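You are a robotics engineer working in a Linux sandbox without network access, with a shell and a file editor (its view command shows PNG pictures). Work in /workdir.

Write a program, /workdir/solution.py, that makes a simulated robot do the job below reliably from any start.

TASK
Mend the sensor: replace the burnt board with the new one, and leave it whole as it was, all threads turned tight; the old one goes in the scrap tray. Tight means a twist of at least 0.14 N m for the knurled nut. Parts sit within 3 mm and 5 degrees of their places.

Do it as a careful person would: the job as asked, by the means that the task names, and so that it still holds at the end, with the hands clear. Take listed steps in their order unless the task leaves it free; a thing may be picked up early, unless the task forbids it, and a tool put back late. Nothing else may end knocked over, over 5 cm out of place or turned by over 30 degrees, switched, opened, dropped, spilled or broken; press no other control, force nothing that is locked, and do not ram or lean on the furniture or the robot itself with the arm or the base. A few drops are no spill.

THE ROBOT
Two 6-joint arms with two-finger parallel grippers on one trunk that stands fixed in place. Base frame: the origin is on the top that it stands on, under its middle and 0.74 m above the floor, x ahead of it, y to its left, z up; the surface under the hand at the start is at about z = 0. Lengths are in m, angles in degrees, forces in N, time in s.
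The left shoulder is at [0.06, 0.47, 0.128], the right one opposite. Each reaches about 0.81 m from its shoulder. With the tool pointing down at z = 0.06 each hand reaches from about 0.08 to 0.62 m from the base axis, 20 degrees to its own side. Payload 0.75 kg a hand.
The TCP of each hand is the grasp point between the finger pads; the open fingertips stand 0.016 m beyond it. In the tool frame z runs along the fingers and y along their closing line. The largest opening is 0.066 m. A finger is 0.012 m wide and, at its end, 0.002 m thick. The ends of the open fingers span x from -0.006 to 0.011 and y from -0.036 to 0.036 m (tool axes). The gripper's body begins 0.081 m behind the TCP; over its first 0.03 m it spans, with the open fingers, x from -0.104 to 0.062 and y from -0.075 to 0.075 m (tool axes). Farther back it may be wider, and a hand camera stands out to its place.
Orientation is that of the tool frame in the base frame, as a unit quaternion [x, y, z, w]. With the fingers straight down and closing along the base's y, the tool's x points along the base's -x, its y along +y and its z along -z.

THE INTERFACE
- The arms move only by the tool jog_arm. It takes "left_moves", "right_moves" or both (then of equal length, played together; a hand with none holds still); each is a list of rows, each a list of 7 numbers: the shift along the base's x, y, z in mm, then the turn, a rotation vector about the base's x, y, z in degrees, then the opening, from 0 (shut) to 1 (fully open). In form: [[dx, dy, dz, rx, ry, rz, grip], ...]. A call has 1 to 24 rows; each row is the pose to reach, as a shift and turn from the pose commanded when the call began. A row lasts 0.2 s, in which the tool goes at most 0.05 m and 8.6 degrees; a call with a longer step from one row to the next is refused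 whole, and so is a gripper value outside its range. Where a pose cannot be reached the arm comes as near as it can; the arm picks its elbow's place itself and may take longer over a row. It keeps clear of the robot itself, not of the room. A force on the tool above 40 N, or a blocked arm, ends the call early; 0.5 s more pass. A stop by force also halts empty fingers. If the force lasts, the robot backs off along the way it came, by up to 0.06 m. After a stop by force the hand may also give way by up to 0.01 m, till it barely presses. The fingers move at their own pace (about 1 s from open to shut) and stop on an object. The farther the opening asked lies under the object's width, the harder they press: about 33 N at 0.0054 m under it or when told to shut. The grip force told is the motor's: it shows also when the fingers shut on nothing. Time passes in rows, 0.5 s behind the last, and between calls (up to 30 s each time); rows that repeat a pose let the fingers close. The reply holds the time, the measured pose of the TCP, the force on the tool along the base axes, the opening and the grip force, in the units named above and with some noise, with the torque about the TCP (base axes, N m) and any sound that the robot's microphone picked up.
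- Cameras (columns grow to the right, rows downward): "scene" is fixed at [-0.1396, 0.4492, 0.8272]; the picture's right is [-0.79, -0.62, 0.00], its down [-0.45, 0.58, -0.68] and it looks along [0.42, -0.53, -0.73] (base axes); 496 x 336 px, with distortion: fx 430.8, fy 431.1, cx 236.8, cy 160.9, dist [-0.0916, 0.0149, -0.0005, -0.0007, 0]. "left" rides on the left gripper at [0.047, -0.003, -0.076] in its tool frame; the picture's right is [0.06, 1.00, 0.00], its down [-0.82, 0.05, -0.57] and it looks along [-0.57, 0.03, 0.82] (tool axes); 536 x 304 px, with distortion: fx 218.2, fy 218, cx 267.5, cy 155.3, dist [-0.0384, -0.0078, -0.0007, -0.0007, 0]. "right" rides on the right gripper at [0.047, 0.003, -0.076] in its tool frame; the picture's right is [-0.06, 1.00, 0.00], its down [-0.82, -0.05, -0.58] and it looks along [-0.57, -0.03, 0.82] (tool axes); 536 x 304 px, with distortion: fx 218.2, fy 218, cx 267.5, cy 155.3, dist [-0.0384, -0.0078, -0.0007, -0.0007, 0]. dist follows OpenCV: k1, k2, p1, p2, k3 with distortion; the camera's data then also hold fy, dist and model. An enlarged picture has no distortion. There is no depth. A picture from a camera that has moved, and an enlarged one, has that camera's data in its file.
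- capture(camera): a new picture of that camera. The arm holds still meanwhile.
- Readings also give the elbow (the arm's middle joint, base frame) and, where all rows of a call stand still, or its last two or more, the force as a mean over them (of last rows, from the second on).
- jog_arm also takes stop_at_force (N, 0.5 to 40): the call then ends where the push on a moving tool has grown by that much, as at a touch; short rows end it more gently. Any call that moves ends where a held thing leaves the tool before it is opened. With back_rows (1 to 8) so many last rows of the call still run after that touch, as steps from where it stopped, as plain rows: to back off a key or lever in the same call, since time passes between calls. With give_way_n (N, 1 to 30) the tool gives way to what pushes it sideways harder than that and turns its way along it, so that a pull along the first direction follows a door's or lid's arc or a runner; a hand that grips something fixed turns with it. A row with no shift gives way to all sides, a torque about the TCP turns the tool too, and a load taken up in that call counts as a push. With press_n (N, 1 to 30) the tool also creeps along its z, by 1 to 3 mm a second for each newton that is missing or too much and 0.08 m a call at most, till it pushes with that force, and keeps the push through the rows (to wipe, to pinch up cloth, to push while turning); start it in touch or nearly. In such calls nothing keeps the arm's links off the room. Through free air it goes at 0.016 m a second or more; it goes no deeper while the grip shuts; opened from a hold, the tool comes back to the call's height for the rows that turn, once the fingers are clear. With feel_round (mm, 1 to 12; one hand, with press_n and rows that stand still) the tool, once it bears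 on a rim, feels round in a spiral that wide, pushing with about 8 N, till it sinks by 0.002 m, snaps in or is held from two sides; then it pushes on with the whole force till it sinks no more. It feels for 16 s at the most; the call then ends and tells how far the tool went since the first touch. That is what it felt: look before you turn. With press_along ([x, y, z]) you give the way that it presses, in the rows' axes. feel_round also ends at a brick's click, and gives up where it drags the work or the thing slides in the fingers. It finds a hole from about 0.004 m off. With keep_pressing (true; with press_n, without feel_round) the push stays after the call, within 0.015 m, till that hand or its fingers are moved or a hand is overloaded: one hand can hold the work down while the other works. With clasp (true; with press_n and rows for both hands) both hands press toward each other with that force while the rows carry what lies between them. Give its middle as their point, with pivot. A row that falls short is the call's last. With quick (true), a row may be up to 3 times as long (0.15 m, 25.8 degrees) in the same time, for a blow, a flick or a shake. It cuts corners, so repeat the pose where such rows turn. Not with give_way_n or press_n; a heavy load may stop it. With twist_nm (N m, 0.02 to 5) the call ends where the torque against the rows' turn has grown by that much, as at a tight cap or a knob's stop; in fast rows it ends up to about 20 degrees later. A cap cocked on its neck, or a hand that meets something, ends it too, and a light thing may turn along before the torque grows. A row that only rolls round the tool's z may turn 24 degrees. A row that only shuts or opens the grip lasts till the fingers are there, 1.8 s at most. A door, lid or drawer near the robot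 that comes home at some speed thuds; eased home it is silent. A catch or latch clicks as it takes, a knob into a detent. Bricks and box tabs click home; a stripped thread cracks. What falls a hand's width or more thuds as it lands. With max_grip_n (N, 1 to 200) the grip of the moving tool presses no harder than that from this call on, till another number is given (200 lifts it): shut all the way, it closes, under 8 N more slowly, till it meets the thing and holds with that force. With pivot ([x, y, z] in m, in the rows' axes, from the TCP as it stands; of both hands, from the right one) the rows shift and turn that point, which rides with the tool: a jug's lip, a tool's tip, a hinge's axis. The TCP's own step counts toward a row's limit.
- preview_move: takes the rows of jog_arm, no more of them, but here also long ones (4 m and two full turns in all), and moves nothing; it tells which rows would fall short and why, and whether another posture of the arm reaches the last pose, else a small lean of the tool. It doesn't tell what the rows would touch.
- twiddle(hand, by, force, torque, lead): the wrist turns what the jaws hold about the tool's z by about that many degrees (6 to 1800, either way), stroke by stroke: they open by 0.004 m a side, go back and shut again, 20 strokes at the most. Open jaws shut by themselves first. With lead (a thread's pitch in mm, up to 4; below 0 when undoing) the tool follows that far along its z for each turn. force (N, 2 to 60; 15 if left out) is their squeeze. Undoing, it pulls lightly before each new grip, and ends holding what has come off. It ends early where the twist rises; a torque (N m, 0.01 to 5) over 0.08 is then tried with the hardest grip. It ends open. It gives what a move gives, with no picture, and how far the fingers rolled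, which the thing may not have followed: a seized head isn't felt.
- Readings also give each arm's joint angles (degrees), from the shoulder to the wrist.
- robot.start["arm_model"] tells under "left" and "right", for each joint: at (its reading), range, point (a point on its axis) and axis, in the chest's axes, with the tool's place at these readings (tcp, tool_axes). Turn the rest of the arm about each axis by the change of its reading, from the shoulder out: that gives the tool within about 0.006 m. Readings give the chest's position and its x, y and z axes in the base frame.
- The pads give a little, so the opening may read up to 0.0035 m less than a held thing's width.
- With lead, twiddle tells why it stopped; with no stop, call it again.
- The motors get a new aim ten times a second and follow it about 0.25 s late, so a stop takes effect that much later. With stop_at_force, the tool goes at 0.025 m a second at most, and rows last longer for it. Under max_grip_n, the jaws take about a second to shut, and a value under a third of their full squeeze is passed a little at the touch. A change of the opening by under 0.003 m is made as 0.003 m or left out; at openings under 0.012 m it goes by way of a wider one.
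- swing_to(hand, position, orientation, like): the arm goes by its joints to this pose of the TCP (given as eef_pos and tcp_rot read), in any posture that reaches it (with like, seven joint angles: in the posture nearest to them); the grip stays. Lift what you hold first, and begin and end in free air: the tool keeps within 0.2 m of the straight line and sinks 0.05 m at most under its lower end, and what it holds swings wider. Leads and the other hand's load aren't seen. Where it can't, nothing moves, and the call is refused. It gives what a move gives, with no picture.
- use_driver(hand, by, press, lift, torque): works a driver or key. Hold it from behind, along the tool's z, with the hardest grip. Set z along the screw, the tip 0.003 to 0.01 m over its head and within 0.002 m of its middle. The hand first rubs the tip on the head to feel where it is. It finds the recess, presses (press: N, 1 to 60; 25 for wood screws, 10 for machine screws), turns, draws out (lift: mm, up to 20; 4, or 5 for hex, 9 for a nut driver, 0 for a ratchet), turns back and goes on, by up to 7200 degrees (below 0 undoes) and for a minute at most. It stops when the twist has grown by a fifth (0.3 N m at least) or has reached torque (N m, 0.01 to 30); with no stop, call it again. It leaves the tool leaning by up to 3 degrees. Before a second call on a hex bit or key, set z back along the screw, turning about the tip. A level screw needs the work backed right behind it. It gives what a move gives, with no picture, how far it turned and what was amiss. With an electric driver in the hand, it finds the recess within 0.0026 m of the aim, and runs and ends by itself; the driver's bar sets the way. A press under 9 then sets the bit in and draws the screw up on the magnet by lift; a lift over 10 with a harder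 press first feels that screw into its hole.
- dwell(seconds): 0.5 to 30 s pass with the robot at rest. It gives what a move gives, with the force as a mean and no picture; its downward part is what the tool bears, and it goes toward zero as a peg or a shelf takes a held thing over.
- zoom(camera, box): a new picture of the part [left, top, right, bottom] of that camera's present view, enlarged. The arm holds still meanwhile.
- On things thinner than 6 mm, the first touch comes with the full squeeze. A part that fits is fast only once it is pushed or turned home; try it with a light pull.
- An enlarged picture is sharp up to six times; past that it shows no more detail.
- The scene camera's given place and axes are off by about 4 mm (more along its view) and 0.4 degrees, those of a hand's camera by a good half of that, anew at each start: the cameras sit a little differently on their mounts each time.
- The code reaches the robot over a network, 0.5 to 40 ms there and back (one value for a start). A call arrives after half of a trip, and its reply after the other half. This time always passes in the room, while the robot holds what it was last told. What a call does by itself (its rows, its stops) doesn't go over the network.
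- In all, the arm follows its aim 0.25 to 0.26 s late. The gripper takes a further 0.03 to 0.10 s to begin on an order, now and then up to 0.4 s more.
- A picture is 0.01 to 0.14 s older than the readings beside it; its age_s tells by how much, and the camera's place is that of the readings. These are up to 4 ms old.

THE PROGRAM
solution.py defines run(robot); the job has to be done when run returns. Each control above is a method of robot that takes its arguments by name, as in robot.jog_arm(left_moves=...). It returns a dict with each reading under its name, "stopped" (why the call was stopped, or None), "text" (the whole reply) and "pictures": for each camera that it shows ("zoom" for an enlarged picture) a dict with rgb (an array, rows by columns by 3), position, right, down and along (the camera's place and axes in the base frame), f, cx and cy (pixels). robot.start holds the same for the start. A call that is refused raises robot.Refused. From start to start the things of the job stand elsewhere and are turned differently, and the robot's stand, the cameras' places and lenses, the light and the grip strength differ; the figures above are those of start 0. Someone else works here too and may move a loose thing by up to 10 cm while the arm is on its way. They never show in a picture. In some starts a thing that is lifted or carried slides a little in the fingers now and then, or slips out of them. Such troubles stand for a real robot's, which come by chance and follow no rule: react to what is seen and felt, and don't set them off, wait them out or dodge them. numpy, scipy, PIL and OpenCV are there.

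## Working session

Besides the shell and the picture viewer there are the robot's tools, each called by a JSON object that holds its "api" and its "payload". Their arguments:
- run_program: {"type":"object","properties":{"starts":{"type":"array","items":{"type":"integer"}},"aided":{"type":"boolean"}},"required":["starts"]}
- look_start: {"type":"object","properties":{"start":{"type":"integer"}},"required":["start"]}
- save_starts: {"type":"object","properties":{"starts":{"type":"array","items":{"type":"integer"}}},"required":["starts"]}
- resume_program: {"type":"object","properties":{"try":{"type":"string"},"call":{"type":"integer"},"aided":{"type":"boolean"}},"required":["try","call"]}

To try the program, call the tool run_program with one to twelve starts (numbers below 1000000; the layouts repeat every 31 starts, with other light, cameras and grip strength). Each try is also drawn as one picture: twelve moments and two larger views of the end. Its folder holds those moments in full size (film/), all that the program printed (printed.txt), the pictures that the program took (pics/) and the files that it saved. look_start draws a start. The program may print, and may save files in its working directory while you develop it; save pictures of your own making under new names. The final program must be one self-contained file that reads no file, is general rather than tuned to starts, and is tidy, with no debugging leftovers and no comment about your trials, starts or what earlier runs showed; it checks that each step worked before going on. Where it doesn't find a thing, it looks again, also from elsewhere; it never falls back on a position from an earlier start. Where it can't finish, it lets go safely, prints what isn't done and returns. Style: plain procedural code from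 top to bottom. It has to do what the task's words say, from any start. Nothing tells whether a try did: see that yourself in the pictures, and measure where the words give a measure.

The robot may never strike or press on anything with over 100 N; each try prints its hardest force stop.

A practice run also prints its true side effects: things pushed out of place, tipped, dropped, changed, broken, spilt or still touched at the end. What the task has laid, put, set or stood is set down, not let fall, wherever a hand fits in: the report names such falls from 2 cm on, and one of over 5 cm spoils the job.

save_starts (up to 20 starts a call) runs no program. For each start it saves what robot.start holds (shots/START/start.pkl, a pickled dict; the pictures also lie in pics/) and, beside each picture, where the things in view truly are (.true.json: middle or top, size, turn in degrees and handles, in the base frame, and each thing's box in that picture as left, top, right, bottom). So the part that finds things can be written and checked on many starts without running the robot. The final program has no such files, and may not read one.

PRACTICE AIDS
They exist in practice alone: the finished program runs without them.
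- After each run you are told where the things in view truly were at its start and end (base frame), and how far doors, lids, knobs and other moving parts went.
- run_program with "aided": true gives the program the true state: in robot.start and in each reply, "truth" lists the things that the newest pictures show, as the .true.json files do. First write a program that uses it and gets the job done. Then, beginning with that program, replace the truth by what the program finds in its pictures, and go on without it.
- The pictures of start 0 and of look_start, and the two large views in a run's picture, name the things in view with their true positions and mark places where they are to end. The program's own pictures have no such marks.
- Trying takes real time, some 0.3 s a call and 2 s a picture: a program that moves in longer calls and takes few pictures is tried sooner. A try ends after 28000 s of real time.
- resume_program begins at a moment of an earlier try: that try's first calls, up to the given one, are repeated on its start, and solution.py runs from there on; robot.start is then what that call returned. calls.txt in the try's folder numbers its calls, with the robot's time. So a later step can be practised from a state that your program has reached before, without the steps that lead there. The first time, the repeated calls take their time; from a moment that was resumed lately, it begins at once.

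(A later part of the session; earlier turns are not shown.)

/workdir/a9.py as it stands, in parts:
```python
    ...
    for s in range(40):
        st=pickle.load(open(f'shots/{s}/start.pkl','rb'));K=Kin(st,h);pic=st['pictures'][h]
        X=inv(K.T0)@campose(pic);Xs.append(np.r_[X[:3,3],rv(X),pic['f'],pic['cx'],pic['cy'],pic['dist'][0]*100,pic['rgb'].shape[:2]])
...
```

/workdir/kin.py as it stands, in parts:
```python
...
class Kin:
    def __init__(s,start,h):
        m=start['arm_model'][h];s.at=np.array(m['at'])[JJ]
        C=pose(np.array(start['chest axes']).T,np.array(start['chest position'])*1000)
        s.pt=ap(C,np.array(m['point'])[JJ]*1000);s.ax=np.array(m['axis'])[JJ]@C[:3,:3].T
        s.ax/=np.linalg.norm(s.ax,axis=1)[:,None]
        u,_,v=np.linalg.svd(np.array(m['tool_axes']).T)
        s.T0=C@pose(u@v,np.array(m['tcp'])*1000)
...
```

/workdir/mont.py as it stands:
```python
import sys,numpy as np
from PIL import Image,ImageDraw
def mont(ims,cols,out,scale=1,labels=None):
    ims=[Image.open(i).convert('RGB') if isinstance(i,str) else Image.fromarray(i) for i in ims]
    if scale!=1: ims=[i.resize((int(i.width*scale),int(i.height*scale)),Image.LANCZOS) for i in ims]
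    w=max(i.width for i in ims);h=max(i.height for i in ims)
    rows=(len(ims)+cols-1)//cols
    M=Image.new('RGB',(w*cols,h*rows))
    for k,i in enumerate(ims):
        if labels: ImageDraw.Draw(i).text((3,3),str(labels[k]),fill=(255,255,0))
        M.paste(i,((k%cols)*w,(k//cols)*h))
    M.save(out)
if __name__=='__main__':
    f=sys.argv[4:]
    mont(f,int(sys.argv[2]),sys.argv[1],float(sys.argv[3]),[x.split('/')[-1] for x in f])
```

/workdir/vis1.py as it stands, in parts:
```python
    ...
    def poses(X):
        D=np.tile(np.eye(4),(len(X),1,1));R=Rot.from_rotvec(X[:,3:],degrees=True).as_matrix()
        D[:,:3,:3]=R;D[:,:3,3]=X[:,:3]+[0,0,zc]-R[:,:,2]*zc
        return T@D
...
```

```bash
cd /workdir; head -5 runs/007_start0/calls.txt | cut -c1-300; mkdir -p src; cat > src/10_geometry.py <<'E'
import cv2
import numpy as np
from numpy.linalg import inv, norm
from scipy import ndimage
from scipy.optimize import least_squares
from scipy.spatial.transform import Rotation


class Trouble(Exception):
    """A step that could not be brought about."""


# ---------------------------------------------------------------- poses

def pose(shift=(0, 0, 0), turn=(0, 0, 0)):
    T = np.eye(4)
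    T[:3, :3] = Rotation.from_rotvec(np.array(turn, float), degrees=True).as_matrix()
    T[:3, 3] = shift
    return T


def frame(axes, metres):
    """The pose with these three axes and this origin."""
    u, _, v = np.linalg.svd(np.array(axes, float).T)
    T = pose(np.array(metres) * 1000)
    T[:3, :3] = u @ v
    return T


def flat(x, y, z=0, yaw=0):
    return pose((x, y, z), (0, 0, yaw))


def turn_of(T):
    return Rotation.from_matrix(T[:3, :3]).as_rotvec(degrees=True)


def yaw_of(T):
    return np.degrees(np.arctan2(T[1, 0], T[0, 0]))


def tilt_of(T):
    return np.degrees(np.arccos(np.clip(T[2, 2], -1, 1)))


def levelled(T, z=None):
    return flat(T[0, 3], T[1, 3], T[2, 3] if z is None else z, yaw_of(T))


def raised(T, dz):
    return pose((0, 0, dz)) @ T


def gap(A, B):
    """Shift and turn that lead from pose A to pose B, in the common axes."""
    return np.r_[B[:3, 3] - A[:3, 3], turn_of(B @ inv(A))]


def apply(T, points):
    return np.asarray(points, float) @ T[:3, :3].T + T[:3, 3]


def wrap(angle, period=360):
    return (angle + period / 2) % period - period / 2


def box_distance(x, y, a, b, r=0):
    """Signed distance from a rectangle with half sides a and b and corner radius r."""
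    u, v = abs(x) - a + r, abs(y) - b + r
    return np.hypot(np.maximum(u, 0), np.maximum(v, 0)) + np.minimum(np.maximum(u, v), 0) - r


E
cat > src/20_arm.py <<'E'
# ---------------------------------------------------------------- the arms

JOINTS = [0, 1, 3, 4, 5, 6]
FRICTION = np.array([0.12, 0.67, 0.49, 0.24, 0.28, 0.2])  # how far a moving joint trails its order
OPENING = 66.0
TIP = 16.0  # from the TCP to the fingertips
DOWN = pose(turn=(180, 0, 0))


def new_arm(robot, side):
    start = robot.start
    model = start["arm_model"][side]
    chest = frame(start["chest axes"], start["chest position"])
    axes = np.array(model["axis"])[JOINTS] @ chest[:3, :3].T
    arm = dict(robot=robot, side=side, at=np.array(model["at"])[JOINTS],
               limits=np.array(model["range"])[JOINTS], axes=axes / norm(axes, axis=1)[:, None],
               points=apply(chest, np.array(model["point"])[JOINTS] * 1000),
               home=chest @ frame(model["tool_axes"], model["tcp"]),
               offset=np.zeros(6), slack=np.zeros(6), opening=OPENING, views=[], held=None)
    read(arm, start)
    arm["mount"] = inv(forward(arm, arm["q"])[0]) @ given_camera(start["pictures"][side])
    return arm


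def forward(arm, q):
    """Tool pose and Jacobian at joint angles q."""
    T, points, axes = np.eye(4), [], []
    for point, axis, angle in zip(arm["points"], arm["axes"], np.radians(q - arm["at"])):
        points.append(T[:3, :3] @ point + T[:3, 3])
        axes.append(T[:3, :3] @ axis)
        step = np.eye(4)
        step[:3, :3] = cv2.Rodrigues(axis * angle)[0]
        step[:3, 3] = point - step[:3, :3] @ point
        T = T @ step
    T = T @ arm["home"]
    return T, np.vstack([np.radians(np.cross(axes, T[:3, 3] - np.array(points))).T, np.array(axes).T])


def joints_for(arm, goal):
    """The joint readings at which the tool truly has this pose; None if it is out of reach."""
    q = arm["at"].copy()
    out = goal[:2, 3] - arm["points"][0, :2]
    was = arm["home"][:2, 3] - arm["points"][0, :2]
    swing = wrap(np.degrees(np.arctan2(out[1], out[0]) - np.arctan2(was[1], was[0])))
    q[0] += swing * np.sign(arm["axes"][0, 2])
    q[5] += wrap(yaw_of(goal) - yaw_of(arm["home"]) - swing) * np.sign(arm["axes"][5, 2])
    for _ in range(25):
        T, J = forward(arm, q)
        miss = gap(T, goal)
        if norm(miss) < 0.01:
            q -= arm["offset"]
            q[5] = wrap(q[5])
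            return q if np.all((q > arm["limits"][:, 0] + 3) & (q < arm["limits"][:, 1] - 3)) else None
        step = np.linalg.solve(J.T @ J + 1e-4 * np.eye(6), J.T @ miss)
        q += step * min(1, 15 / abs(step).max())
    return None


def read(arm, reply):
    """Takes over a reply's readings; joint angles and TCP pose together are finer than either."""
    side = arm["side"]
    q = np.array(reply[side + "_joint angles"])[JOINTS]
    T, J = forward(arm, q)
    told = frame(Rotation.from_quat(reply[side + "_tcp_rot"]).as_matrix().T, reply[side + "_eef_pos"])
    arm["q"] = q + np.linalg.solve(J.T @ J + 4 * np.eye(6), J.T @ gap(T, told))
    arm["width"] = reply[side + "_grip_width"] * 1000
    arm["force"] = np.array(reply[side + "_wrist_force"])
    arm["reply"] = reply


def tool(arm):
    return forward(arm, arm["q"] + arm["offset"])[0]


def camera(arm):
    return tool(arm) @ arm["mount"]


def jog(arm, change, step=30.0, rest=0, **options):
    """Changes the order to the joints; the tool goes straight. Returns why it was stopped, if so."""
    order = arm["q"] + arm["slack"]
    begin, end = forward(arm, order)[0], forward(arm, order + change)[0]
    way = end[:3, 3] - begin[:3, 3]
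    swing = max(norm(turn_of(end @ inv(begin))), abs(change[5]) - abs(change[0]))
    count = int(max(norm(way) / step, swing / min(7.0, step / 3)) * 1.15) + 1
    shares = np.arange(count + 1) / count
    shares = shares - 0.15 * np.sin(2 * np.pi * shares) / (2 * np.pi)
    path = [forward(arm, order + share * change)[0] for share in shares]
    for T, share in zip(path, shares):
        T[:3, 3] = begin[:3, 3] + share * way
    before, stopped = arm["q"], None
    for first in range(0, count, 20):
        rows = [[*gap(path[first], T).tolist(), arm["opening"] / OPENING] for T in path[first + 1:first + 21]]
        rows += rows[-1:] * (rest if first + 20 >= count else 0)
        read(arm, arm["robot"].jog_arm(**{arm["side"] + "_moves": rows}, **options))
        stopped = arm["reply"]["stopped"]
        if stopped:
            break
    moved = arm["q"] - before
    slack = np.clip(arm["slack"] + change - moved, -1.5 * FRICTION, 1.5 * FRICTION)
    arm["slack"] = np.where(abs(moved) > 0.4, np.sign(moved) * FRICTION, slack)
    if stopped:
        arm["slack"] = np.zeros(6)
    return stopped


def order_for(arm, move, share=1.0):
    """The change of order that makes the joints go by this much in spite of their friction."""
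    way = np.where(abs(move) > 0.03, np.sign(move), 0)
    return move + way * np.maximum(share * FRICTION - way * arm["slack"], 0)


def go(arm, goal, step=30.0, **options):
    q = joints_for(arm, goal)
    if q is None:
        raise Trouble("a place is out of the %s arm's reach" % arm["side"])
    return jog(arm, order_for(arm, q - arm["q"]), step, **options)


def settle(arm, goal, within=0.5, height=1.0, tries=12):
    """Creeps to the goal, leaving the finest part to the wrist. Tells whether it got there."""
    scale = np.array([within, within, height, 2 * within, 2 * within, within])
    for _ in range(tries):
        T, J = forward(arm, arm["q"] + arm["offset"])
        miss = gap(T, goal) / scale
        if max(norm(miss[:2]), abs(miss[2]), norm(miss[3:5]), abs(miss[5])) < 1:
            return True
        J = J / scale[:, None]
        used = np.ones(6, bool)
        for _ in range(2):
            move = np.linalg.solve((J * used).T @ (J * used) + np.diag([8, 8, 8, 1, 1, 1]), (J * used).T @ miss)
            used = abs(move) > 0.05
        jog(arm, order_for(arm, move, 0.8), 10.0)
    return False


def set_fingers(arm, opening, **options):
    arm["opening"] = float(np.clip(opening, 0, OPENING))
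    jog(arm, np.zeros(6), rest=2, **options)


E
cat > src/30_vision.py <<'E'
# ---------------------------------------------------------------- pictures

def given_camera(picture):
    return frame([picture["right"], picture["down"], picture["along"]], picture["position"])


def project(picture, points):
    """Pixels of points given in the camera's frame."""
    depth = np.maximum(points[..., 2], 1e-3)
    x, y = np.clip(points[..., 0] / depth, -1.6, 1.6), np.clip(points[..., 1] / depth, -1.2, 1.2)
    if picture.get("dist") is not None:
        k1, k2, p1, p2, k3 = picture["dist"]
        r = np.minimum(x * x + y * y, 2.8)
        s = 1 + r * (k1 + r * (k2 + r * k3))
        x, y = x * s + 2 * p1 * x * y + p2 * (r + 2 * x * x), y * s + p1 * (r + 2 * y * y) + 2 * p2 * x * y
    return np.stack([picture["cx"] + picture["f"] * x, picture["cy"] + picture.get("fy", picture["f"]) * y], -1)


def inside(picture, pixels, margin=0):
    rows, columns = picture["rgb"].shape[:2]
    u, v = pixels[..., 0], pixels[..., 1]
    return (u >= margin) & (u <= columns - 1 - margin) & (v >= margin) & (v <= rows - 1 - margin)


def sample(image, pixels):
    pixels = pixels.astype(np.float32)
    return cv2.remap(image, pixels[..., 0], pixels[..., 1], cv2.INTER_LINEAR, borderMode=cv2.BORDER_REPLICATE)


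def take(arm, points=None):
    """A picture by the hand's camera, enlarged about these points of the room if there are any."""
    robot, side = arm["robot"], arm["side"]
    if points is None:
        picture = dict(robot.capture(camera=side)["pictures"][side])
    else:
        whole = robot.start["pictures"][side]
        rows, columns = whole["rgb"].shape[:2]
        pixels = project(whole, apply(inv(camera(arm)), points))
        low, high = pixels.min(0) - 8, pixels.max(0) + 8
        half = np.clip(max((high - low) / (columns, rows)), 1 / 6, 1) * np.array([columns, rows]) / 2
        middle = np.clip((low + high) / 2, half, (columns, rows) - half)
        box = [int(round(value)) for value in (*(middle - half), *(middle + half))]
        picture = dict(robot.zoom(camera=side, box=box)["pictures"]["zoom"])
    picture.update(pose=camera(arm), q=arm["q"], mount=arm["mount"], width=arm["width"], held=arm["held"])
    return picture


def behind_hand(picture, points):
    """Which points (camera frame) are hidden by the fingers or by what they hold."""
    if "mount" not in picture:
        return np.zeros(points.shape[:-1], bool)
    eye, points = picture["mount"][:3, 3], apply(picture["mount"], points)
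    hidden = np.zeros(points.shape[:-1], bool)
    for back in np.r_[0:12:1.5, 12:62:3]:
        share = (TIP - back - eye[2]) / np.maximum(points[..., 2] - eye[2], 1e-3)
        x, y = (eye[k] + share * (points[..., k] - eye[k]) for k in (0, 1))
        out = abs(y) - picture["width"] / 2
        hidden |= ((share < 1) & (x < 6.5 + 0.21 * back) & (x > -6.5 - 0.13 * back) & (out > -0.7)
                   & (out < (2.5 + 0.47 * back if back < 32 else 80)))
    return hidden


def outline(a, b, r, step):
    """Points and outward normals round a rounded rectangle."""
    points, normals = [], []
    for k, corner in enumerate(((1, 1), (-1, 1), (-1, -1), (1, -1))):
        out = np.round([np.cos(k * np.pi / 2), np.sin(k * np.pi / 2)])
        across, along = (a, b - r) if k % 2 == 0 else (b, a - r)
        count = int(2 * along / step)
        for i in range(count):
            points.append(out * across + np.array([-out[1], out[0]]) * along * ((2 * i + 1) / count - 1))
            normals.append(out)
        count = int(round(r * np.pi / 2 / step))
        for i in range(count):
            angle = (k + (i + 0.5) / count) * np.pi / 2
            normals.append(np.array([np.cos(angle), np.sin(angle)]))
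            points.append(np.multiply(corner, (a - r, b - r)) + r * normals[-1])
    return np.array(points), np.array(normals)


def prism(a, b, r, low, high, x=0.0, holes=(), fillet=0.0, rims=(1, 0), solid=True):
    """An upright rounded block with holes (a, b, r, x); rims names its top (1) and bottom (0) edges."""
    loops = [(a - fillet, b - fillet, max(r - fillet, 0), 0, 1)] + [(*hole, -1) for hole in holes]
    points, normals, tops = [np.zeros((0, 3))], [np.zeros((0, 3))], [np.zeros(0, bool)]
    for la, lb, lr, lx, sign in loops:
        p, n = outline(la, lb, lr, min(1.6, la / 3.5))
        for top in rims:
            points.append(np.c_[p + (x + lx, 0), np.full(len(p), high - fillet if top else low + fillet)])
            normals.append(np.c_[sign * n, np.zeros(len(p))])
            tops.append(np.full(len(p), bool(top)))
    return dict(a=a, b=b, r=r, low=low, high=high, x=x, holes=holes, fillet=fillet, solid=solid,
                upright=a == b == r and len(rims) > 0,
                points=np.vstack(points), normals=np.vstack(normals), tops=np.concatenate(tops))


def lifted(shape, dz, dx=0.0):
    return [dict(s, low=s["low"] + dz, high=s["high"] + dz, x=s["x"] + dx, points=s["points"] + (dx, 0, dz))
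            for s in shape]


def behind(shape, points, eye):
    """Which points are hidden from the eye by the shape."""
    hidden, ray = np.zeros(len(points), bool), eye - points
    rise = np.where(abs(ray[:, 2]) < 1e-6, 1e-6, ray[:, 2])
    for s in (s for s in shape if s["solid"]):
        skin = 0.1 + 0.4 * s["fillet"]
        enter = np.clip((s["low"] + skin - points[:, 2]) / rise, 0, 1)
        leave = np.clip((s["high"] - skin - points[:, 2]) / rise, 0, 1)
        share = enter[:, None] + (leave - enter)[:, None] * np.linspace(0, 1, max(3, int(s["high"] - s["low"]) // 2))
        x, y = points[:, :1] + share * ray[:, :1] - s["x"], points[:, 1:2] + share * ray[:, 1:2]
        within = box_distance(x, y, s["a"], s["b"], s["r"]) < -skin
        for a, b, r, hx in s["holes"]:
            within &= box_distance(x - hx, y, a, b, r) > skin
        hidden |= within.any(1) & (leave != enter)
    return hidden


def edges(picture, T, shape):
    """Points and tangents of the edges that the picture shows of a shape at T (camera frame)."""
    eye = inv(T)[:3, 3]
    points, tangents = [], []
    for s in shape:
        p, n = s["points"], s["normals"]
        along = np.cross((0, 0, 1.0), n)
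        facing = ((eye - p) * n).sum(1) > 0
        if s["fillet"]:
            out = np.cross(along, eye - p)
            p = p + s["fillet"] * out / norm(out, axis=1)[:, None] * np.sign((out * n).sum(1))[:, None]
        keep = facing != s["tops"] if s["fillet"] else facing | s["tops"]
        points.append(p[keep])
        tangents.append(along[keep])
        away = eye[:2] - (s["x"], 0)
        if s["upright"] and norm(away) > 3 * s["r"]:
            z = np.arange(s["low"] + 1, s["high"] - 0.5, 1.6)
            for angle in np.arctan2(away[1], away[0]) + np.array([1, -1]) * np.arccos(s["r"] / norm(away)):
                points.append(np.c_[np.tile((s["x"] + s["r"] * np.cos(angle), s["r"] * np.sin(angle)), (len(z), 1)), z])
                tangents.append(np.tile((0, 0, 1.0), (len(z), 1)))
    points, tangents = np.vstack(points), np.vstack(tangents)
    seen = apply(T, points)
    keep = inside(picture, project(picture, seen), 3) & ~behind(shape, points, eye) & ~behind_hand(picture, seen)
    held = picture.get("held")
    if held and not picture.get("of_held"):
        to_held = inv(held["grasp"]) @ picture["mount"]
        keep &= ~behind(held["cover"], apply(to_held, seen), to_held[:3, 3])
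    return points[keep], tangents[keep]


def edge_maps(rgb, blur):
    """For twelve directions, how surely an edge of that direction runs through or near each pixel."""
    image = cv2.GaussianBlur(100 * np.log(rgb.astype(np.float32) + 25), (0, 0), 1.0)
    gx, gy = cv2.Sobel(image, cv2.CV_32F, 1, 0) / 8, cv2.Sobel(image, cv2.CV_32F, 0, 1) / 8
    xx, xy, yy = (gx * gx).sum(2), (gx * gy).sum(2), (gy * gy).sum(2)
    grain = max(0.4, float(np.sqrt(np.median(xx + yy))))
    disc = cv2.getStructuringElement(cv2.MORPH_ELLIPSE, (2 * int(blur / 2) + 1,) * 2)
    maps = []
    for angle in np.arange(12) * np.pi / 12:
        c, s = float(np.cos(angle)), float(np.sin(angle))
        power = np.maximum(c * c * xx + 2 * c * s * xy + s * s * yy, 0)
        sure = (power / (xx + yy + 1e-6)) ** 6 * np.clip((np.sqrt(power) / grain - 1.5) / 4, 0, 1)
        maps.append(cv2.GaussianBlur(cv2.dilate(sure, disc), (0, 0), blur / 2) if blur > 1 else sure)
    return np.array(maps)


def support(picture, poses, points, tangents, blur=1):
    """For each pose (camera frame), the share of the edge points that the picture bears out."""
    cache = picture.setdefault("maps", {})
    if blur not in cache:
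        cache[blur] = edge_maps(picture["rgb"], blur)
    maps, turns = cache[blur], poses[:, :3, :3].transpose(0, 2, 1).astype(np.float32)
    seen = points.astype(np.float32) @ turns + poses[:, None, :3, 3].astype(np.float32)
    pixels = project(picture, seen)
    way = project(picture, seen + 0.5 * tangents.astype(np.float32) @ turns) - pixels
    direction = np.round(np.arctan2(-way[..., 0], way[..., 1]) * 12 / np.pi).astype(int) % 12
    u = np.round(pixels[..., 0]).astype(int).clip(0, maps.shape[2] - 1)
    v = np.round(pixels[..., 1]).astype(int).clip(0, maps.shape[1] - 1)
    return np.where(inside(picture, pixels), maps[direction, v, u], 0.15).mean(1)


def varied(T, changes, middle):
    """T with each of the changes (shift, turn) made in its own axes, about the point middle."""
    steps = np.tile(np.eye(4), (len(changes), 1, 1))
    steps[:, :3, :3] = Rotation.from_rotvec(changes[:, 3:], degrees=True).as_matrix()
    steps[:, :3, 3] = changes[:, :3] + middle - steps[:, :3, :3] @ middle
    return T @ steps


def search(picture, T, edges_at, spread, middle, count=900):
    """The best of many poses round T, sought from coarse to fine."""
    random = np.random.default_rng(0)
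    changes = random.normal(size=(count, 6)) * spread
    changes[0] = 0
    reach = picture["f"] * (max(spread[:3]) + 0.5 * max(spread[3:])) / norm(apply(T, middle))
    best = T
    for blur in [b for b in (10, 6, 4) if b < 0.9 * reach] + [2, 1]:
        points, tangents = edges_at(best)
        if len(points) < 12:
            break
        thin = slice(None, None, max(1, len(points) // 160))
        for _ in range(2):
            scores = support(picture, varied(T, changes, middle), points[thin], tangents[thin], blur)
            elite = changes[np.argsort(-scores)[:count // 30]]
            best = varied(T, elite[:1], middle)[0]
            scatter = 0.3 * np.cov(elite.T) + np.diag((0.03 * spread) ** 2)
            changes = elite[random.integers(len(elite), size=count)]
            changes = changes + random.multivariate_normal(np.zeros(6), scatter, count)
            changes[0] = elite[0]
    return best


def refine(picture, T, edges_at, expected, spread, middle):
    """Moves T till its edges lie on the picture's. Also returns the information that they give."""
    image, steps = picture["rgb"].astype(np.float32), np.arange(-4.5, 4.6, 0.5)
    information = np.zeros((6, 6))
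    for _ in range(2):
        points, tangents = edges_at(T)
        if len(points) < 12:
            break
        pixels = project(picture, apply(T, points))
        way = project(picture, apply(T, points + 0.1 * tangents)) - pixels
        way /= norm(way, axis=1)[:, None] + 1e-9
        across = np.c_[way[:, 1], -way[:, 0]]
        line = pixels[:, None] + steps[None, :, None] * across[:, None]
        profile = sum(sample(image, line + k * way[:, None]) for k in (-1.5, -0.5, 0.5, 1.5)) / 4
        slope = 2 * norm(ndimage.gaussian_filter1d(profile, 1.3, axis=1, order=1), axis=2)
        left, peak, right = slope[:, 2:-4], slope[:, 3:-3], slope[:, 4:-2]
        place = steps[3:-3] + 0.25 * np.clip((left - right) / np.minimum(left - 2 * peak + right, -1e-6), -1, 1)
        worth = (((peak >= left) & (peak > right)) * np.clip((peak - 2.5) / 12, 0, 1)
                 * np.sqrt(peak / (peak.max(1, keepdims=True) + 1e-6)))
        for width in (1.5, 1.1, 0.8, 0.6, 0.6):
            tried = varied(T, np.vstack([np.zeros(6), 0.01 * np.eye(6)]), middle)
            shifts = np.array([((project(picture, apply(U, points)) - pixels) * across).sum(1) for U in tried])
            J, misses = (shifts[1:] - shifts[0]).T / 0.01, place - shifts[0][:, None]
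            weights = worth / (1 + (misses / width) ** 2) ** 2
            pick = np.arange(len(points)), weights.argmax(1)
            information = J.T @ (J * weights[pick][:, None])
            pull = gap(pose(middle), inv(T) @ expected @ pose(middle)) / spread ** 2
            change = np.linalg.solve(information + np.diag(spread ** -2.0), J.T @ (weights[pick] * misses[pick]) + pull)
            T = varied(T, change[None], middle)[0]
    return T, information


def match(picture, guess, shape, spread, edges_at=None):
    """Fits a shape near its guessed pose in the room: its pose, and how well the picture bears it out."""
    edges_at = edges_at or (lambda T: edges(picture, T, shape))
    middle = np.array([0, 0, max(s["high"] for s in shape) * 0.8 if shape else 0])
    expected, spread = inv(picture["pose"]) @ guess, np.array(spread, float)
    T, information = refine(picture, search(picture, expected, edges_at, spread, middle), edges_at,
                            expected, spread, middle)
    points, tangents = edges_at(T)
    score = support(picture, T[None], points, tangents)[0] if len(points) >= 12 else 0.0
    return dict(pose=picture["pose"] @ T, score=float(score), seen=T, information=information, middle=middle,
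                points=len(points))


# ---------------------------------------------------------------- the arm's own errors

def finger_edges(width):
    """The outline of both fingertips as the hand's camera sees it, in the tool's frame."""
    points, tangents = [], []
    for sign in (1, -1):
        for begin, end in (((4.5, 0, TIP), (-4.5, 0, TIP)), ((-5.1, 0, TIP - 1), (-7.3, 0, TIP - 18)),
                           ((5.3, 1.7, TIP - 1.5), (8.7, 9.3, TIP - 18))):
            begin, end = (np.multiply(np.add(p, (0, width / 2, 0)), (1, sign, 1)) for p in (begin, end))
            points.append(np.linspace(begin, end, 20))
            tangents.append(np.tile((end - begin) / norm(end - begin), (20, 1)))
    return np.vstack(points), np.vstack(tangents)


def find_mount(arm):
    """Corrects the camera's place on the hand by where it sees the open fingertips."""
    tips = [(x, y, z) for x in (-10, 10) for y in (-45, 45) for z in (TIP, -5)]
    picture = take(arm, apply(tool(arm), tips))
    found = match(picture, tool(arm), [], (2.5, 2.5, 2.5, 0.1, 0.1, 0.1), lambda T: finger_edges(arm["width"]))
    if found["score"] > 0.6:
        arm["mount"] = inv(found["seen"])
    return found["score"] > 0.6


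def calibrate(arm, picture, found, name):
    """Adds a view of a thing that stands level on the table, and fits the joints' offsets to all views."""
    doubt = inv(found["information"] + 1e-4 * np.eye(6)) + np.diag(np.array([0.25, 0.25, 0.4, 0.15, 0.15, 0.1]) ** 2)
    arm["views"].append(dict(name=name, q=picture["q"], seen=found["seen"] @ pose(found["middle"]),
                             height=found["middle"][2], weight=np.linalg.cholesky(inv(doubt)).T))
    views = arm["views"] = arm["views"][:6] + arm["views"][6:][-14:]
    names = list(dict.fromkeys(view["name"] for view in views))

    def places(x):
        mount = arm["mount"] @ pose(turn=x[6:9])
        return [forward(arm, view["q"] + x[:6])[0] @ mount @ view["seen"] for view in views]

    def misfit(x):
        things = dict(zip(names, x[9:].reshape(-1, 3)))
        terms = [x[:6] / 3.0, x[6:9] / 0.15,
                 (forward(arm, views[0]["q"] + x[:6])[0] - forward(arm, views[0]["q"])[0])[:3, 3] / 6.0]
        for view, place in zip(views, places(x)):
            tx, ty, yaw = things[view["name"]]
            miss = gap(np.eye(4), inv(place) @ flat(tx, ty, view["height"], yaw))
            miss[5] = wrap(miss[5], 180)
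            terms.append(view["weight"] @ miss)
        return np.concatenate(terms)

    begin = np.r_[arm["offset"], np.zeros(3)]
    latest = {view["name"]: (place[0, 3], place[1, 3], yaw_of(place)) for view, place in zip(views, places(begin))}
    best = least_squares(misfit, np.concatenate([begin] + [latest[n] for n in names]), loss="soft_l1", f_scale=1.5,
                         max_nfev=25, x_scale="jac", ftol=1e-4)
    arm["offset"] = best.x[:6]
    picture["pose"] = forward(arm, picture["q"] + arm["offset"])[0] @ arm["mount"]
    return picture["pose"] @ found["seen"]


E
cat > t1.py <<'E'
import pickle,glob,time
for f in sorted(glob.glob('src/[123]*.py')): exec(open(f).read())
np.set_printoptions(precision=2,suppress=True,linewidth=200)
class R: pass
for h in('left','right'):
    D=[]
    for s in range(40):
        r=R();r.start=pickle.load(open(f'shots/{s}/start.pkl','rb'));arm=new_arm(r,h)
        pic=dict(r.start['pictures'][h],pose=camera(arm))
        f=match(pic,tool(arm),[],(2.5,2.5,2.5,.1,.1,.1),lambda T:finger_edges(arm['width']))
        D.append(np.r_[f['score'],gap(arm['mount'],inv(f['seen']))])
    D=np.array(D);g=D[:,0]>.6;print(h,g.sum(),D[g].mean(0),D[g].std(0),D[g,1:4].min(0),D[g,1:4].max(0))
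E
time python3 t1.py
```

```text
1 3.7 s jog_arm
2 4.5 s jog_arm
3 6.0 s jog_arm
4 6.0 s zoom
5 7.7 s jog_arm
left 40 [ 0.89 -3.67  0.43 -0.41  0.01 -0.01 -0.03] [0.05 2.   1.4  2.32 0.02 0.   0.04] [-8.97 -2.14 -4.8 ] [1.3  3.43 4.4 ]
right 40 [ 0.9  -3.46  0.2  -0.15 -0.02 -0.01  0.03] [0.04 2.19 1.35 2.59 0.02 0.   0.04] [-8.05 -2.76 -4.13] [0.77 3.18 6.87]
real	0m11.955s
user	0m10.792s
sys	0m0.835s
```

```bash
cd /workdir; python3 - <<'E'
s=open('src/30_vision.py').read()
s=s.replace("""(((4.5, 0, TIP), (-4.5, 0, TIP)), ((-5.1, 0, TIP - 1), (-7.3, 0, TIP - 18)),
                           ((5.3, 1.7, TIP - 1.5), (8.7, 9.3, TIP - 18))):""","""(((8.0, 0, TIP), (-1.0, 0, TIP)), ((-1.6, 0, TIP - 1), (-3.8, 0, TIP - 18)),
                           ((8.8, 1.7, TIP - 1.5), (12.2, 9.3, TIP - 18))):""")
s=s.replace("(x < 6.5 + 0.21 * back) & (x > -6.5 - 0.13 * back)","(x < 9.8 + 0.21 * back) & (x > -2.8 - 0.13 * back)")
open('src/30_vision.py','w').write(s)
E
cat > src/40_parts.py <<'E'
# ---------------------------------------------------------------- the things of the job

STUD_X, STUD_TOP, BASE_TOP = 38.0, 82.0, 20.0
HOLES = [(3.5, 3.5, 3.5, STUD_X), (3.5, 3.5, 3.5, -STUD_X)]
BASE = [prism(62, 42, 2, 4.5, BASE_TOP, fillet=2)]
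NUT = [prism(9.9, 9.9, 9.9, 2, 13, holes=[(3.2, 3.2, 3.2, 0)])]
PARTS = {
    "board": dict(seat=20, thick=9, wide=50, shape=[prism(48, 25, 2, 0, 9, holes=HOLES)]),
    "lamp frame": dict(seat=29, thick=14, wide=44, shape=[prism(48, 22, 3, 0, 14, holes=HOLES)]),
    "window": dict(seat=43, thick=8, wide=50, shape=[prism(48, 25, 3, 0, 8, holes=HOLES)]),
    "gel carrier": dict(seat=51, thick=8, wide=44, shape=[prism(48, 22, 3, 0, 8, holes=HOLES),
                                                          prism(21, 14, 3, 8, 19, fillet=2, rims=())]),
    "bezel": dict(seat=59, thick=8, wide=50, shape=[prism(48, 25, 4, 0, 8, holes=HOLES + [(22, 15.3, 0, 0)])]),
}
NUT_SEAT = 67.0


def sensor_shape(parts, nuts):
    """The base with so many parts on it, and with nuts on the named studs (1, -1)."""
    shape = list(BASE)
    for k, part in enumerate(list(PARTS.values())[:parts]):
        blocks = lifted(part["shape"], part["seat"])
        shape += blocks if k == parts - 1 else [dict(s, **prism(s["a"], s["b"], s["r"], s["low"], s["high"], rims=())) for s in blocks]
    for stud in (1, -1):
        if stud in nuts:
            shape += lifted(NUT, NUT_SEAT, stud * STUD_X)
        else:
            shape.append(prism(2.9, 2.9, 2.9, BASE_TOP, STUD_TOP - 1, stud * STUD_X, rims=(1,)))
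    return shape


def corners(T, a, b, top):
    return apply(T, [(x, y, z) for x in (-a, a) for y in (-b, b) for z in (0, top)])


def facing(arm, T):
    """T or T turned by half a turn: the one whose x points more toward the arm's shoulder."""
    toward = arm["points"][0, :2] - T[:2, 3]
    return T if T[:2, 0] @ toward > 0 else T @ flat(0, 0, 0, 180)


E
cat > dev.py <<'E'
import pickle,time
np.set_printoptions(precision=2,suppress=True,linewidth=220)
class Rec:
    def __init__(s,r):
        s.r=r;s.start=r.start;s.Refused=r.Refused;s.n=0;s.f=open('rec.pkl','wb');s.truth=r.start.get('truth');s.dump('start',{},r.start)
    def dump(s,name,kw,rep):
        if isinstance(rep,dict):
            rep=dict(rep);rep['pictures']={k:dict(v,rgb=cv2.imencode('.png',v['rgb'])[1]) for k,v in rep.get('pictures',{}).items()}
        pickle.dump((name,kw,rep),s.f);s.f.flush()
    def __getattr__(s,name):
        def call(**kw):
            s.n+=1
            try: rep=getattr(s.r,name)(**kw)
            except s.Refused as e:
                s.dump(name,kw,str(e));raise
            s.dump(name,kw,rep)
            if rep.get('truth'): s.truth=rep['truth']
            return rep
        return call
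def show(arm,tag='',goal=None):
    T=tool(arm);r=arm['reply'];h=arm['side']
    print('[%d]'%arm['robot'].n,tag,'t%.0f'%r['time_s'],T[:3,3].round(1),'' if goal is None else gap(goal,T),'F',arm['force'],'T',r[h+'_torque'],'w%.1f'%arm['width'],r[h+'_gripper_force'],r['stopped'] or '')
def extra(arm):
    print('   ',[l for l in arm['reply']['text'].split('\n') if not l.startswith(('left_','right_','chest','time_s'))])
def truth(robot,*names):
    for t in robot.truth:
        if t['name'] in names: print('    true',t['name'],t['centre'],t['yaw'],t['tilt'])
E
cat > e4.py <<'E'
def run(robot):
    robot=Rec(robot)
    T={t['name']:t for t in robot.start['truth']}
    c=T['sensor base']['centre']
    arm=new_arm(robot,'left' if c[1]>0 else 'right')
    S=facing(arm,flat(c[0]*1000,c[1]*1000,0,T['sensor base']['yaw']));S0=S
    go(arm,S@flat(45,0,200)@DOWN);m0=arm['mount']
    print(find_mount(arm),gap(m0,arm['mount']))
    spread=(7,7,7,3,3,3)
    for V in (flat(45,0,200),flat(35,0,140),flat(0,0,0,40)@flat(45,0,150),flat(0,0,0,-40)@flat(45,0,150),flat(20,0,150)@pose(turn=(0,-20,0)),flat(30,0,125)):
        go(arm,S@V@DOWN,rest=1)
        pic=take(arm,corners(S,70,50,82))
        t=time.process_time()
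        f=match(pic,S,sensor_shape(5,(1,-1)),spread);spread=(3,3,3,1.5,1.5,1.5)
        t1=time.process_time()
        print('%.2f'%f['score'],gap(S,f['pose']),end=' ')
        P=calibrate(arm,pic,f,'sensor');S=levelled(P,0)
        print(gap(S0,P),arm['offset'],'%.1f %.1f'%(t1-t,time.process_time()-t1))
    G=S@flat(STUD_X,0,NUT_SEAT+3+TIP)@DOWN
    go(arm,raised(G,30));set_fingers(arm,32)
    n=robot.n;print(settle(arm,raised(G,18)),robot.n-n);show(arm,'above',raised(G,18))
    go(arm,G,10);show(arm,'down',G)
    n=robot.n;print(settle(arm,G),robot.n-n);show(arm,'at',G)
    take(arm,corners(S@flat(STUD_X,0,60),25,25,20))
    pickle.dump(({k:v for k,v in arm.items() if k!='robot'},S),open('state.pkl','wb'))
    for k in range(3):
        read(arm,robot.twiddle(hand=arm['side'],by=-720,force=30,lead=-1.0));show(arm,'twiddle',G);extra(arm)
        print(arm['q'])
        take(arm,corners(S@flat(STUD_X,0,60),25,25,20));truth(robot,'knurled nut','sensor base')
E
cat src/[1-4]*.py dev.py e4.py > solution.py
```

```text
(no output)
```

{"api": "run_program", "payload": {"starts": [0], "aided": true}}

```text
start 0: the program ran to its end; ended at 180 s after 28 calls; force stops 0; side effects: gs bezel is still touched; picture: runs/009_start0/film.png
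truly, at the start (base frame, m): sensor base middle [0.186, 0.066, 0.041], turned -121.0 degrees; board middle [0.33, 0.262, 0.008], turned -96.0 degrees; lamp frame middle [0.186, 0.066, 0.036], turned -121.0 degrees; acrylic window middle [0.186, 0.066, 0.047], turned -121.0 degrees; gel carrier middle [0.186, 0.066, 0.06], turned -121.0 degrees; sensor bezel middle [0.186, 0.066, 0.063], turned -121.0 degrees; knurled nut middle [0.205, 0.098, 0.073], turned -121.0 degrees; knurled nut middle [0.166, 0.033, 0.073], turned -121.0 degrees; burnt board middle [0.186, 0.066, 0.028], turned -121.0 degrees; scrap top [0.312, -0.246, 0.004], turned -110.0 degrees; touch sensor leaflet middle [0.534, 0.088, 0.133], turned -81.0 degrees; scrap tray middle [0.312, -0.246, 0.013], turned -110.0 degrees; backdrop cloth middle [0.324, 0.508, 0.02], its own corners [[0.223, 0.583, 0.005], [0.269, 0.487, 0.001], [0.374, 0.417, 0.001], [0.364, 0.628, 0.001]], 28% lying open
truly, at the end (base frame, m): sensor base middle [0.184, 0.066, 0.041], turned -118.0 degrees; board middle [0.33, 0.262, 0.008], turned -96.0 degrees; lamp frame middle [0.184, 0.066, 0.036], turned -118.0 degrees; acrylic window middle [0.184, 0.066, 0.047], turned -118.0 degrees; gel carrier middle [0.184, 0.066, 0.06], turned -118.0 degrees; sensor bezel middle [0.184, 0.066, 0.063], turned -118.0 degrees; knurled nut middle [0.202, 0.099, 0.075], turned -107.0 degrees; knurled nut middle [0.166, 0.033, 0.073], turned -117.0 degrees; burnt board middle [0.184, 0.066, 0.028], turned -118.0 degrees; scrap top [0.312, -0.246, 0.004], turned -110.0 degrees; scrap tray middle [0.312, -0.246, 0.013], turned -110.0 degrees; touch sensor leaflet middle [0.534, 0.088, 0.133], turned -81.0 degrees; backdrop cloth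 middle [0.324, 0.508, 0.02], its own corners [[0.223, 0.583, 0.005], [0.269, 0.487, 0.001], [0.374, 0.417, 0.001], [0.364, 0.628, 0.001]], 28% lying open
True [ 2.    0.43 -1.   -0.01 -0.01  0.02]
0.80 [-16.48   3.97  -1.33  -0.58   3.99  -0.54] [-2.39  6.52 -0.01 -0.    0.02 -2.57] [ 1.82 -0.6   0.15 -3.89 -0.53  0.04] 0.3 0.1
0.80 [-0.04 -0.81  0.23 -0.2   0.05 -0.04] [-1.72  5.7   0.09 -0.08  0.1  -0.81] [ 1.83 -0.56  0.1  -3.91 -0.38  1.85] 0.2 0.1
0.81 [ 0.99  0.06 -0.14  0.25 -0.59 -0.05] [-0.71  5.09  0.11  0.06 -0.45 -0.38] [ 1.73 -0.6   0.14 -3.71 -0.51  2.19] 0.2 0.1
0.80 [-1.53  0.48  0.55  0.59  0.36  0.12] [-1.86  4.2   0.42  0.39  0.41 -0.73] [ 1.67 -0.44 -0.06 -3.6  -0.62  1.63] 0.2 0.1
0.83 [ 1.13  0.    1.53  0.38 -0.2  -0.06] [-0.16  1.6   0.75  0.28 -0.19 -0.55] [ 1.63  0.03 -0.65 -3.52 -0.55  1.8 ] 0.2 0.1
0.81 [-0.43 -1.13  0.35 -0.35  0.2  -0.  ] [-0.52  0.52  0.31 -0.31  0.19 -0.51] [ 1.65  0.05 -0.68 -3.55 -0.52  1.87] 0.2 0.1
True 2
[18] above t22 [205.3  99.3 104.4] [-0.01  0.39  0.4   0.11  0.32  0.13] F [-0.3  0.5  2.8] T [0.16, 0.14, 0.0] w31.9 0.1 
[19] down t24 [205.  100.3  84.7] [-0.37  1.36 -1.26  0.09  0.21  0.17] F [0.9 0.8 5. ] T [0.2, 0.06, 0.03] w31.9 0.1 
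True 2
[21] at t25 [205.1  98.7  86.1] [-0.21 -0.26  0.15 -0.01 -0.3  -0.1 ] F [-0.1  0.7 -4.3] T [-0.18, -0.11, 0.01] w31.9 0.0 
[23] twiddle t113 [206.3 103.1  87.4] [   0.98    4.22    1.43    0.42   -2.31 -148.81] F [ 0.3 -0.5  1.2] T [0.09, 0.0, -0.04] w65.4 0.1 
    ['fingers rolled: -514.0', 'strokes: 5']
[ 66.69  10.96 104.08   3.42  64.3  156.12]
    true sensor base [0.186, 0.066, 0.041] -121.0 0
    true knurled nut [0.205, 0.098, 0.075] 23.0 0
    true knurled nut [0.166, 0.033, 0.073] -120.0 0
[25] twiddle t178 [225.2 106.3  84.9] [ 19.82   7.42  -1.08  -2.05   0.92 137.29] F [ 1.5 -0.6  3.7] T [0.06, 0.04, 0.01] w0.0 23.9 the grip shut on nothing
    ['fingers rolled: -180.0', 'strokes: 2', 'stopped: the grip shut on nothing']
[ 64.24  11.99 103.14   2.92  64.37  80.01]
    true sensor base [0.184, 0.066, 0.041] -118.0 0
    true knurled nut [0.202, 0.099, 0.075] -107.0 0
    true knurled nut [0.166, 0.033, 0.073] -117.0 0
[27] twiddle t180 [225.2 106.3  84.9] [ 19.82   7.42  -1.08  -2.05   0.92 137.29] F [0.5 0.1 4.1] T [0.06, 0.01, -0.02] w0.0 24.2 the jaws are shut, and hold nothing
    ['fingers rolled: 0.0', 'strokes: 0', 'stopped: the jaws are shut, and hold nothing']
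[ 64.24  11.99 103.14   2.92  64.37  80.01]
    true sensor base [0.184, 0.066, 0.041] -118.0 0
    true knurled nut [0.202, 0.099, 0.075] -107.0 0
    true knurled nut [0.166, 0.033, 0.073] -117.0 0
```

```bash
cd /workdir; d=$(ls -d runs/*_start* | tail -1); head -30 $d/printed.txt; python3 mont.py tmp/m.png 3 1 $d/pics/*zoom.png
```

```text
True [ 2.    0.43 -1.   -0.01 -0.01  0.02]
0.80 [-16.48   3.97  -1.33  -0.58   3.99  -0.54] [-2.39  6.52 -0.01 -0.    0.02 -2.57] [ 1.82 -0.6   0.15 -3.89 -0.53  0.04] 0.3 0.1
0.80 [-0.04 -0.81  0.23 -0.2   0.05 -0.04] [-1.72  5.7   0.09 -0.08  0.1  -0.81] [ 1.83 -0.56  0.1  -3.91 -0.38  1.85] 0.2 0.1
0.81 [ 0.99  0.06 -0.14  0.25 -0.59 -0.05] [-0.71  5.09  0.11  0.06 -0.45 -0.38] [ 1.73 -0.6   0.14 -3.71 -0.51  2.19] 0.2 0.1
0.80 [-1.53  0.48  0.55  0.59  0.36  0.12] [-1.86  4.2   0.42  0.39  0.41 -0.73] [ 1.67 -0.44 -0.06 -3.6  -0.62  1.63] 0.2 0.1
0.83 [ 1.13  0.    1.53  0.38 -0.2  -0.06] [-0.16  1.6   0.75  0.28 -0.19 -0.55] [ 1.63  0.03 -0.65 -3.52 -0.55  1.8 ] 0.2 0.1
0.81 [-0.43 -1.13  0.35 -0.35  0.2  -0.  ] [-0.52  0.52  0.31 -0.31  0.19 -0.51] [ 1.65  0.05 -0.68 -3.55 -0.52  1.87] 0.2 0.1
True 2
[18] above t22 [205.3  99.3 104.4] [-0.01  0.39  0.4   0.11  0.32  0.13] F [-0.3  0.5  2.8] T [0.16, 0.14, 0.0] w31.9 0.1 
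[19] down t24 [205.  100.3  84.7] [-0.37  1.36 -1.26  0.09  0.21  0.17] F [0.9 0.8 5. ] T [0.2, 0.06, 0.03] w31.9 0.1 
True 2
[21] at t25 [205.1  98.7  86.1] [-0.21 -0.26  0.15 -0.01 -0.3  -0.1 ] F [-0.1  0.7 -4.3] T [-0.18, -0.11, 0.01] w31.9 0.0 
[23] twiddle t113 [206.3 103.1  87.4] [   0.98    4.22    1.43    0.42   -2.31 -148.81] F [ 0.3 -0.5  1.2] T [0.09, 0.0, -0.04] w65.4 0.1 
    ['fingers rolled: -514.0', 'strokes: 5']
[ 66.69  10.96 104.08   3.42  64.3  156.12]
    true sensor base [0.186, 0.066, 0.041] -121.0 0
    true knurled nut [0.205, 0.098, 0.075] 23.0 0
    true knurled nut [0.166, 0.033, 0.073] -120.0 0
[25] twiddle t178 [225.2 106.3  84.9] [ 19.82   7.42  -1.08  -2.05   0.92 137.29] F [ 1.5 -0.6  3.7] T [0.06, 0.04, 0.01] w0.0 23.9 the grip shut on nothing
    ['fingers rolled: -180.0', 'strokes: 2', 'stopped: the grip shut on nothing']
[ 64.24  11.99 103.14   2.92  64.37  80.01]
    true sensor base [0.184, 0.066, 0.041] -118.0 0
    true knurled nut [0.202, 0.099, 0.075] -107.0 0
    true knurled nut [0.166, 0.033, 0.073] -117.0 0
[27] twiddle t180 [225.2 106.3  84.9] [ 19.82   7.42  -1.08  -2.05   0.92 137.29] F [0.5 0.1 4.1] T [0.06, 0.01, -0.02] w0.0 24.2 the jaws are shut, and hold nothing
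    ['fingers rolled: 0.0', 'strokes: 0', 'stopped: the jaws are shut, and hold nothing']
[ 64.24  11.99 103.14   2.92  64.37  80.01]
    true sensor base [0.184, 0.066, 0.041] -118.0 0
    true knurled nut [0.202, 0.099, 0.075] -107.0 0
    true knurled nut [0.166, 0.033, 0.073] -117.0 0
```

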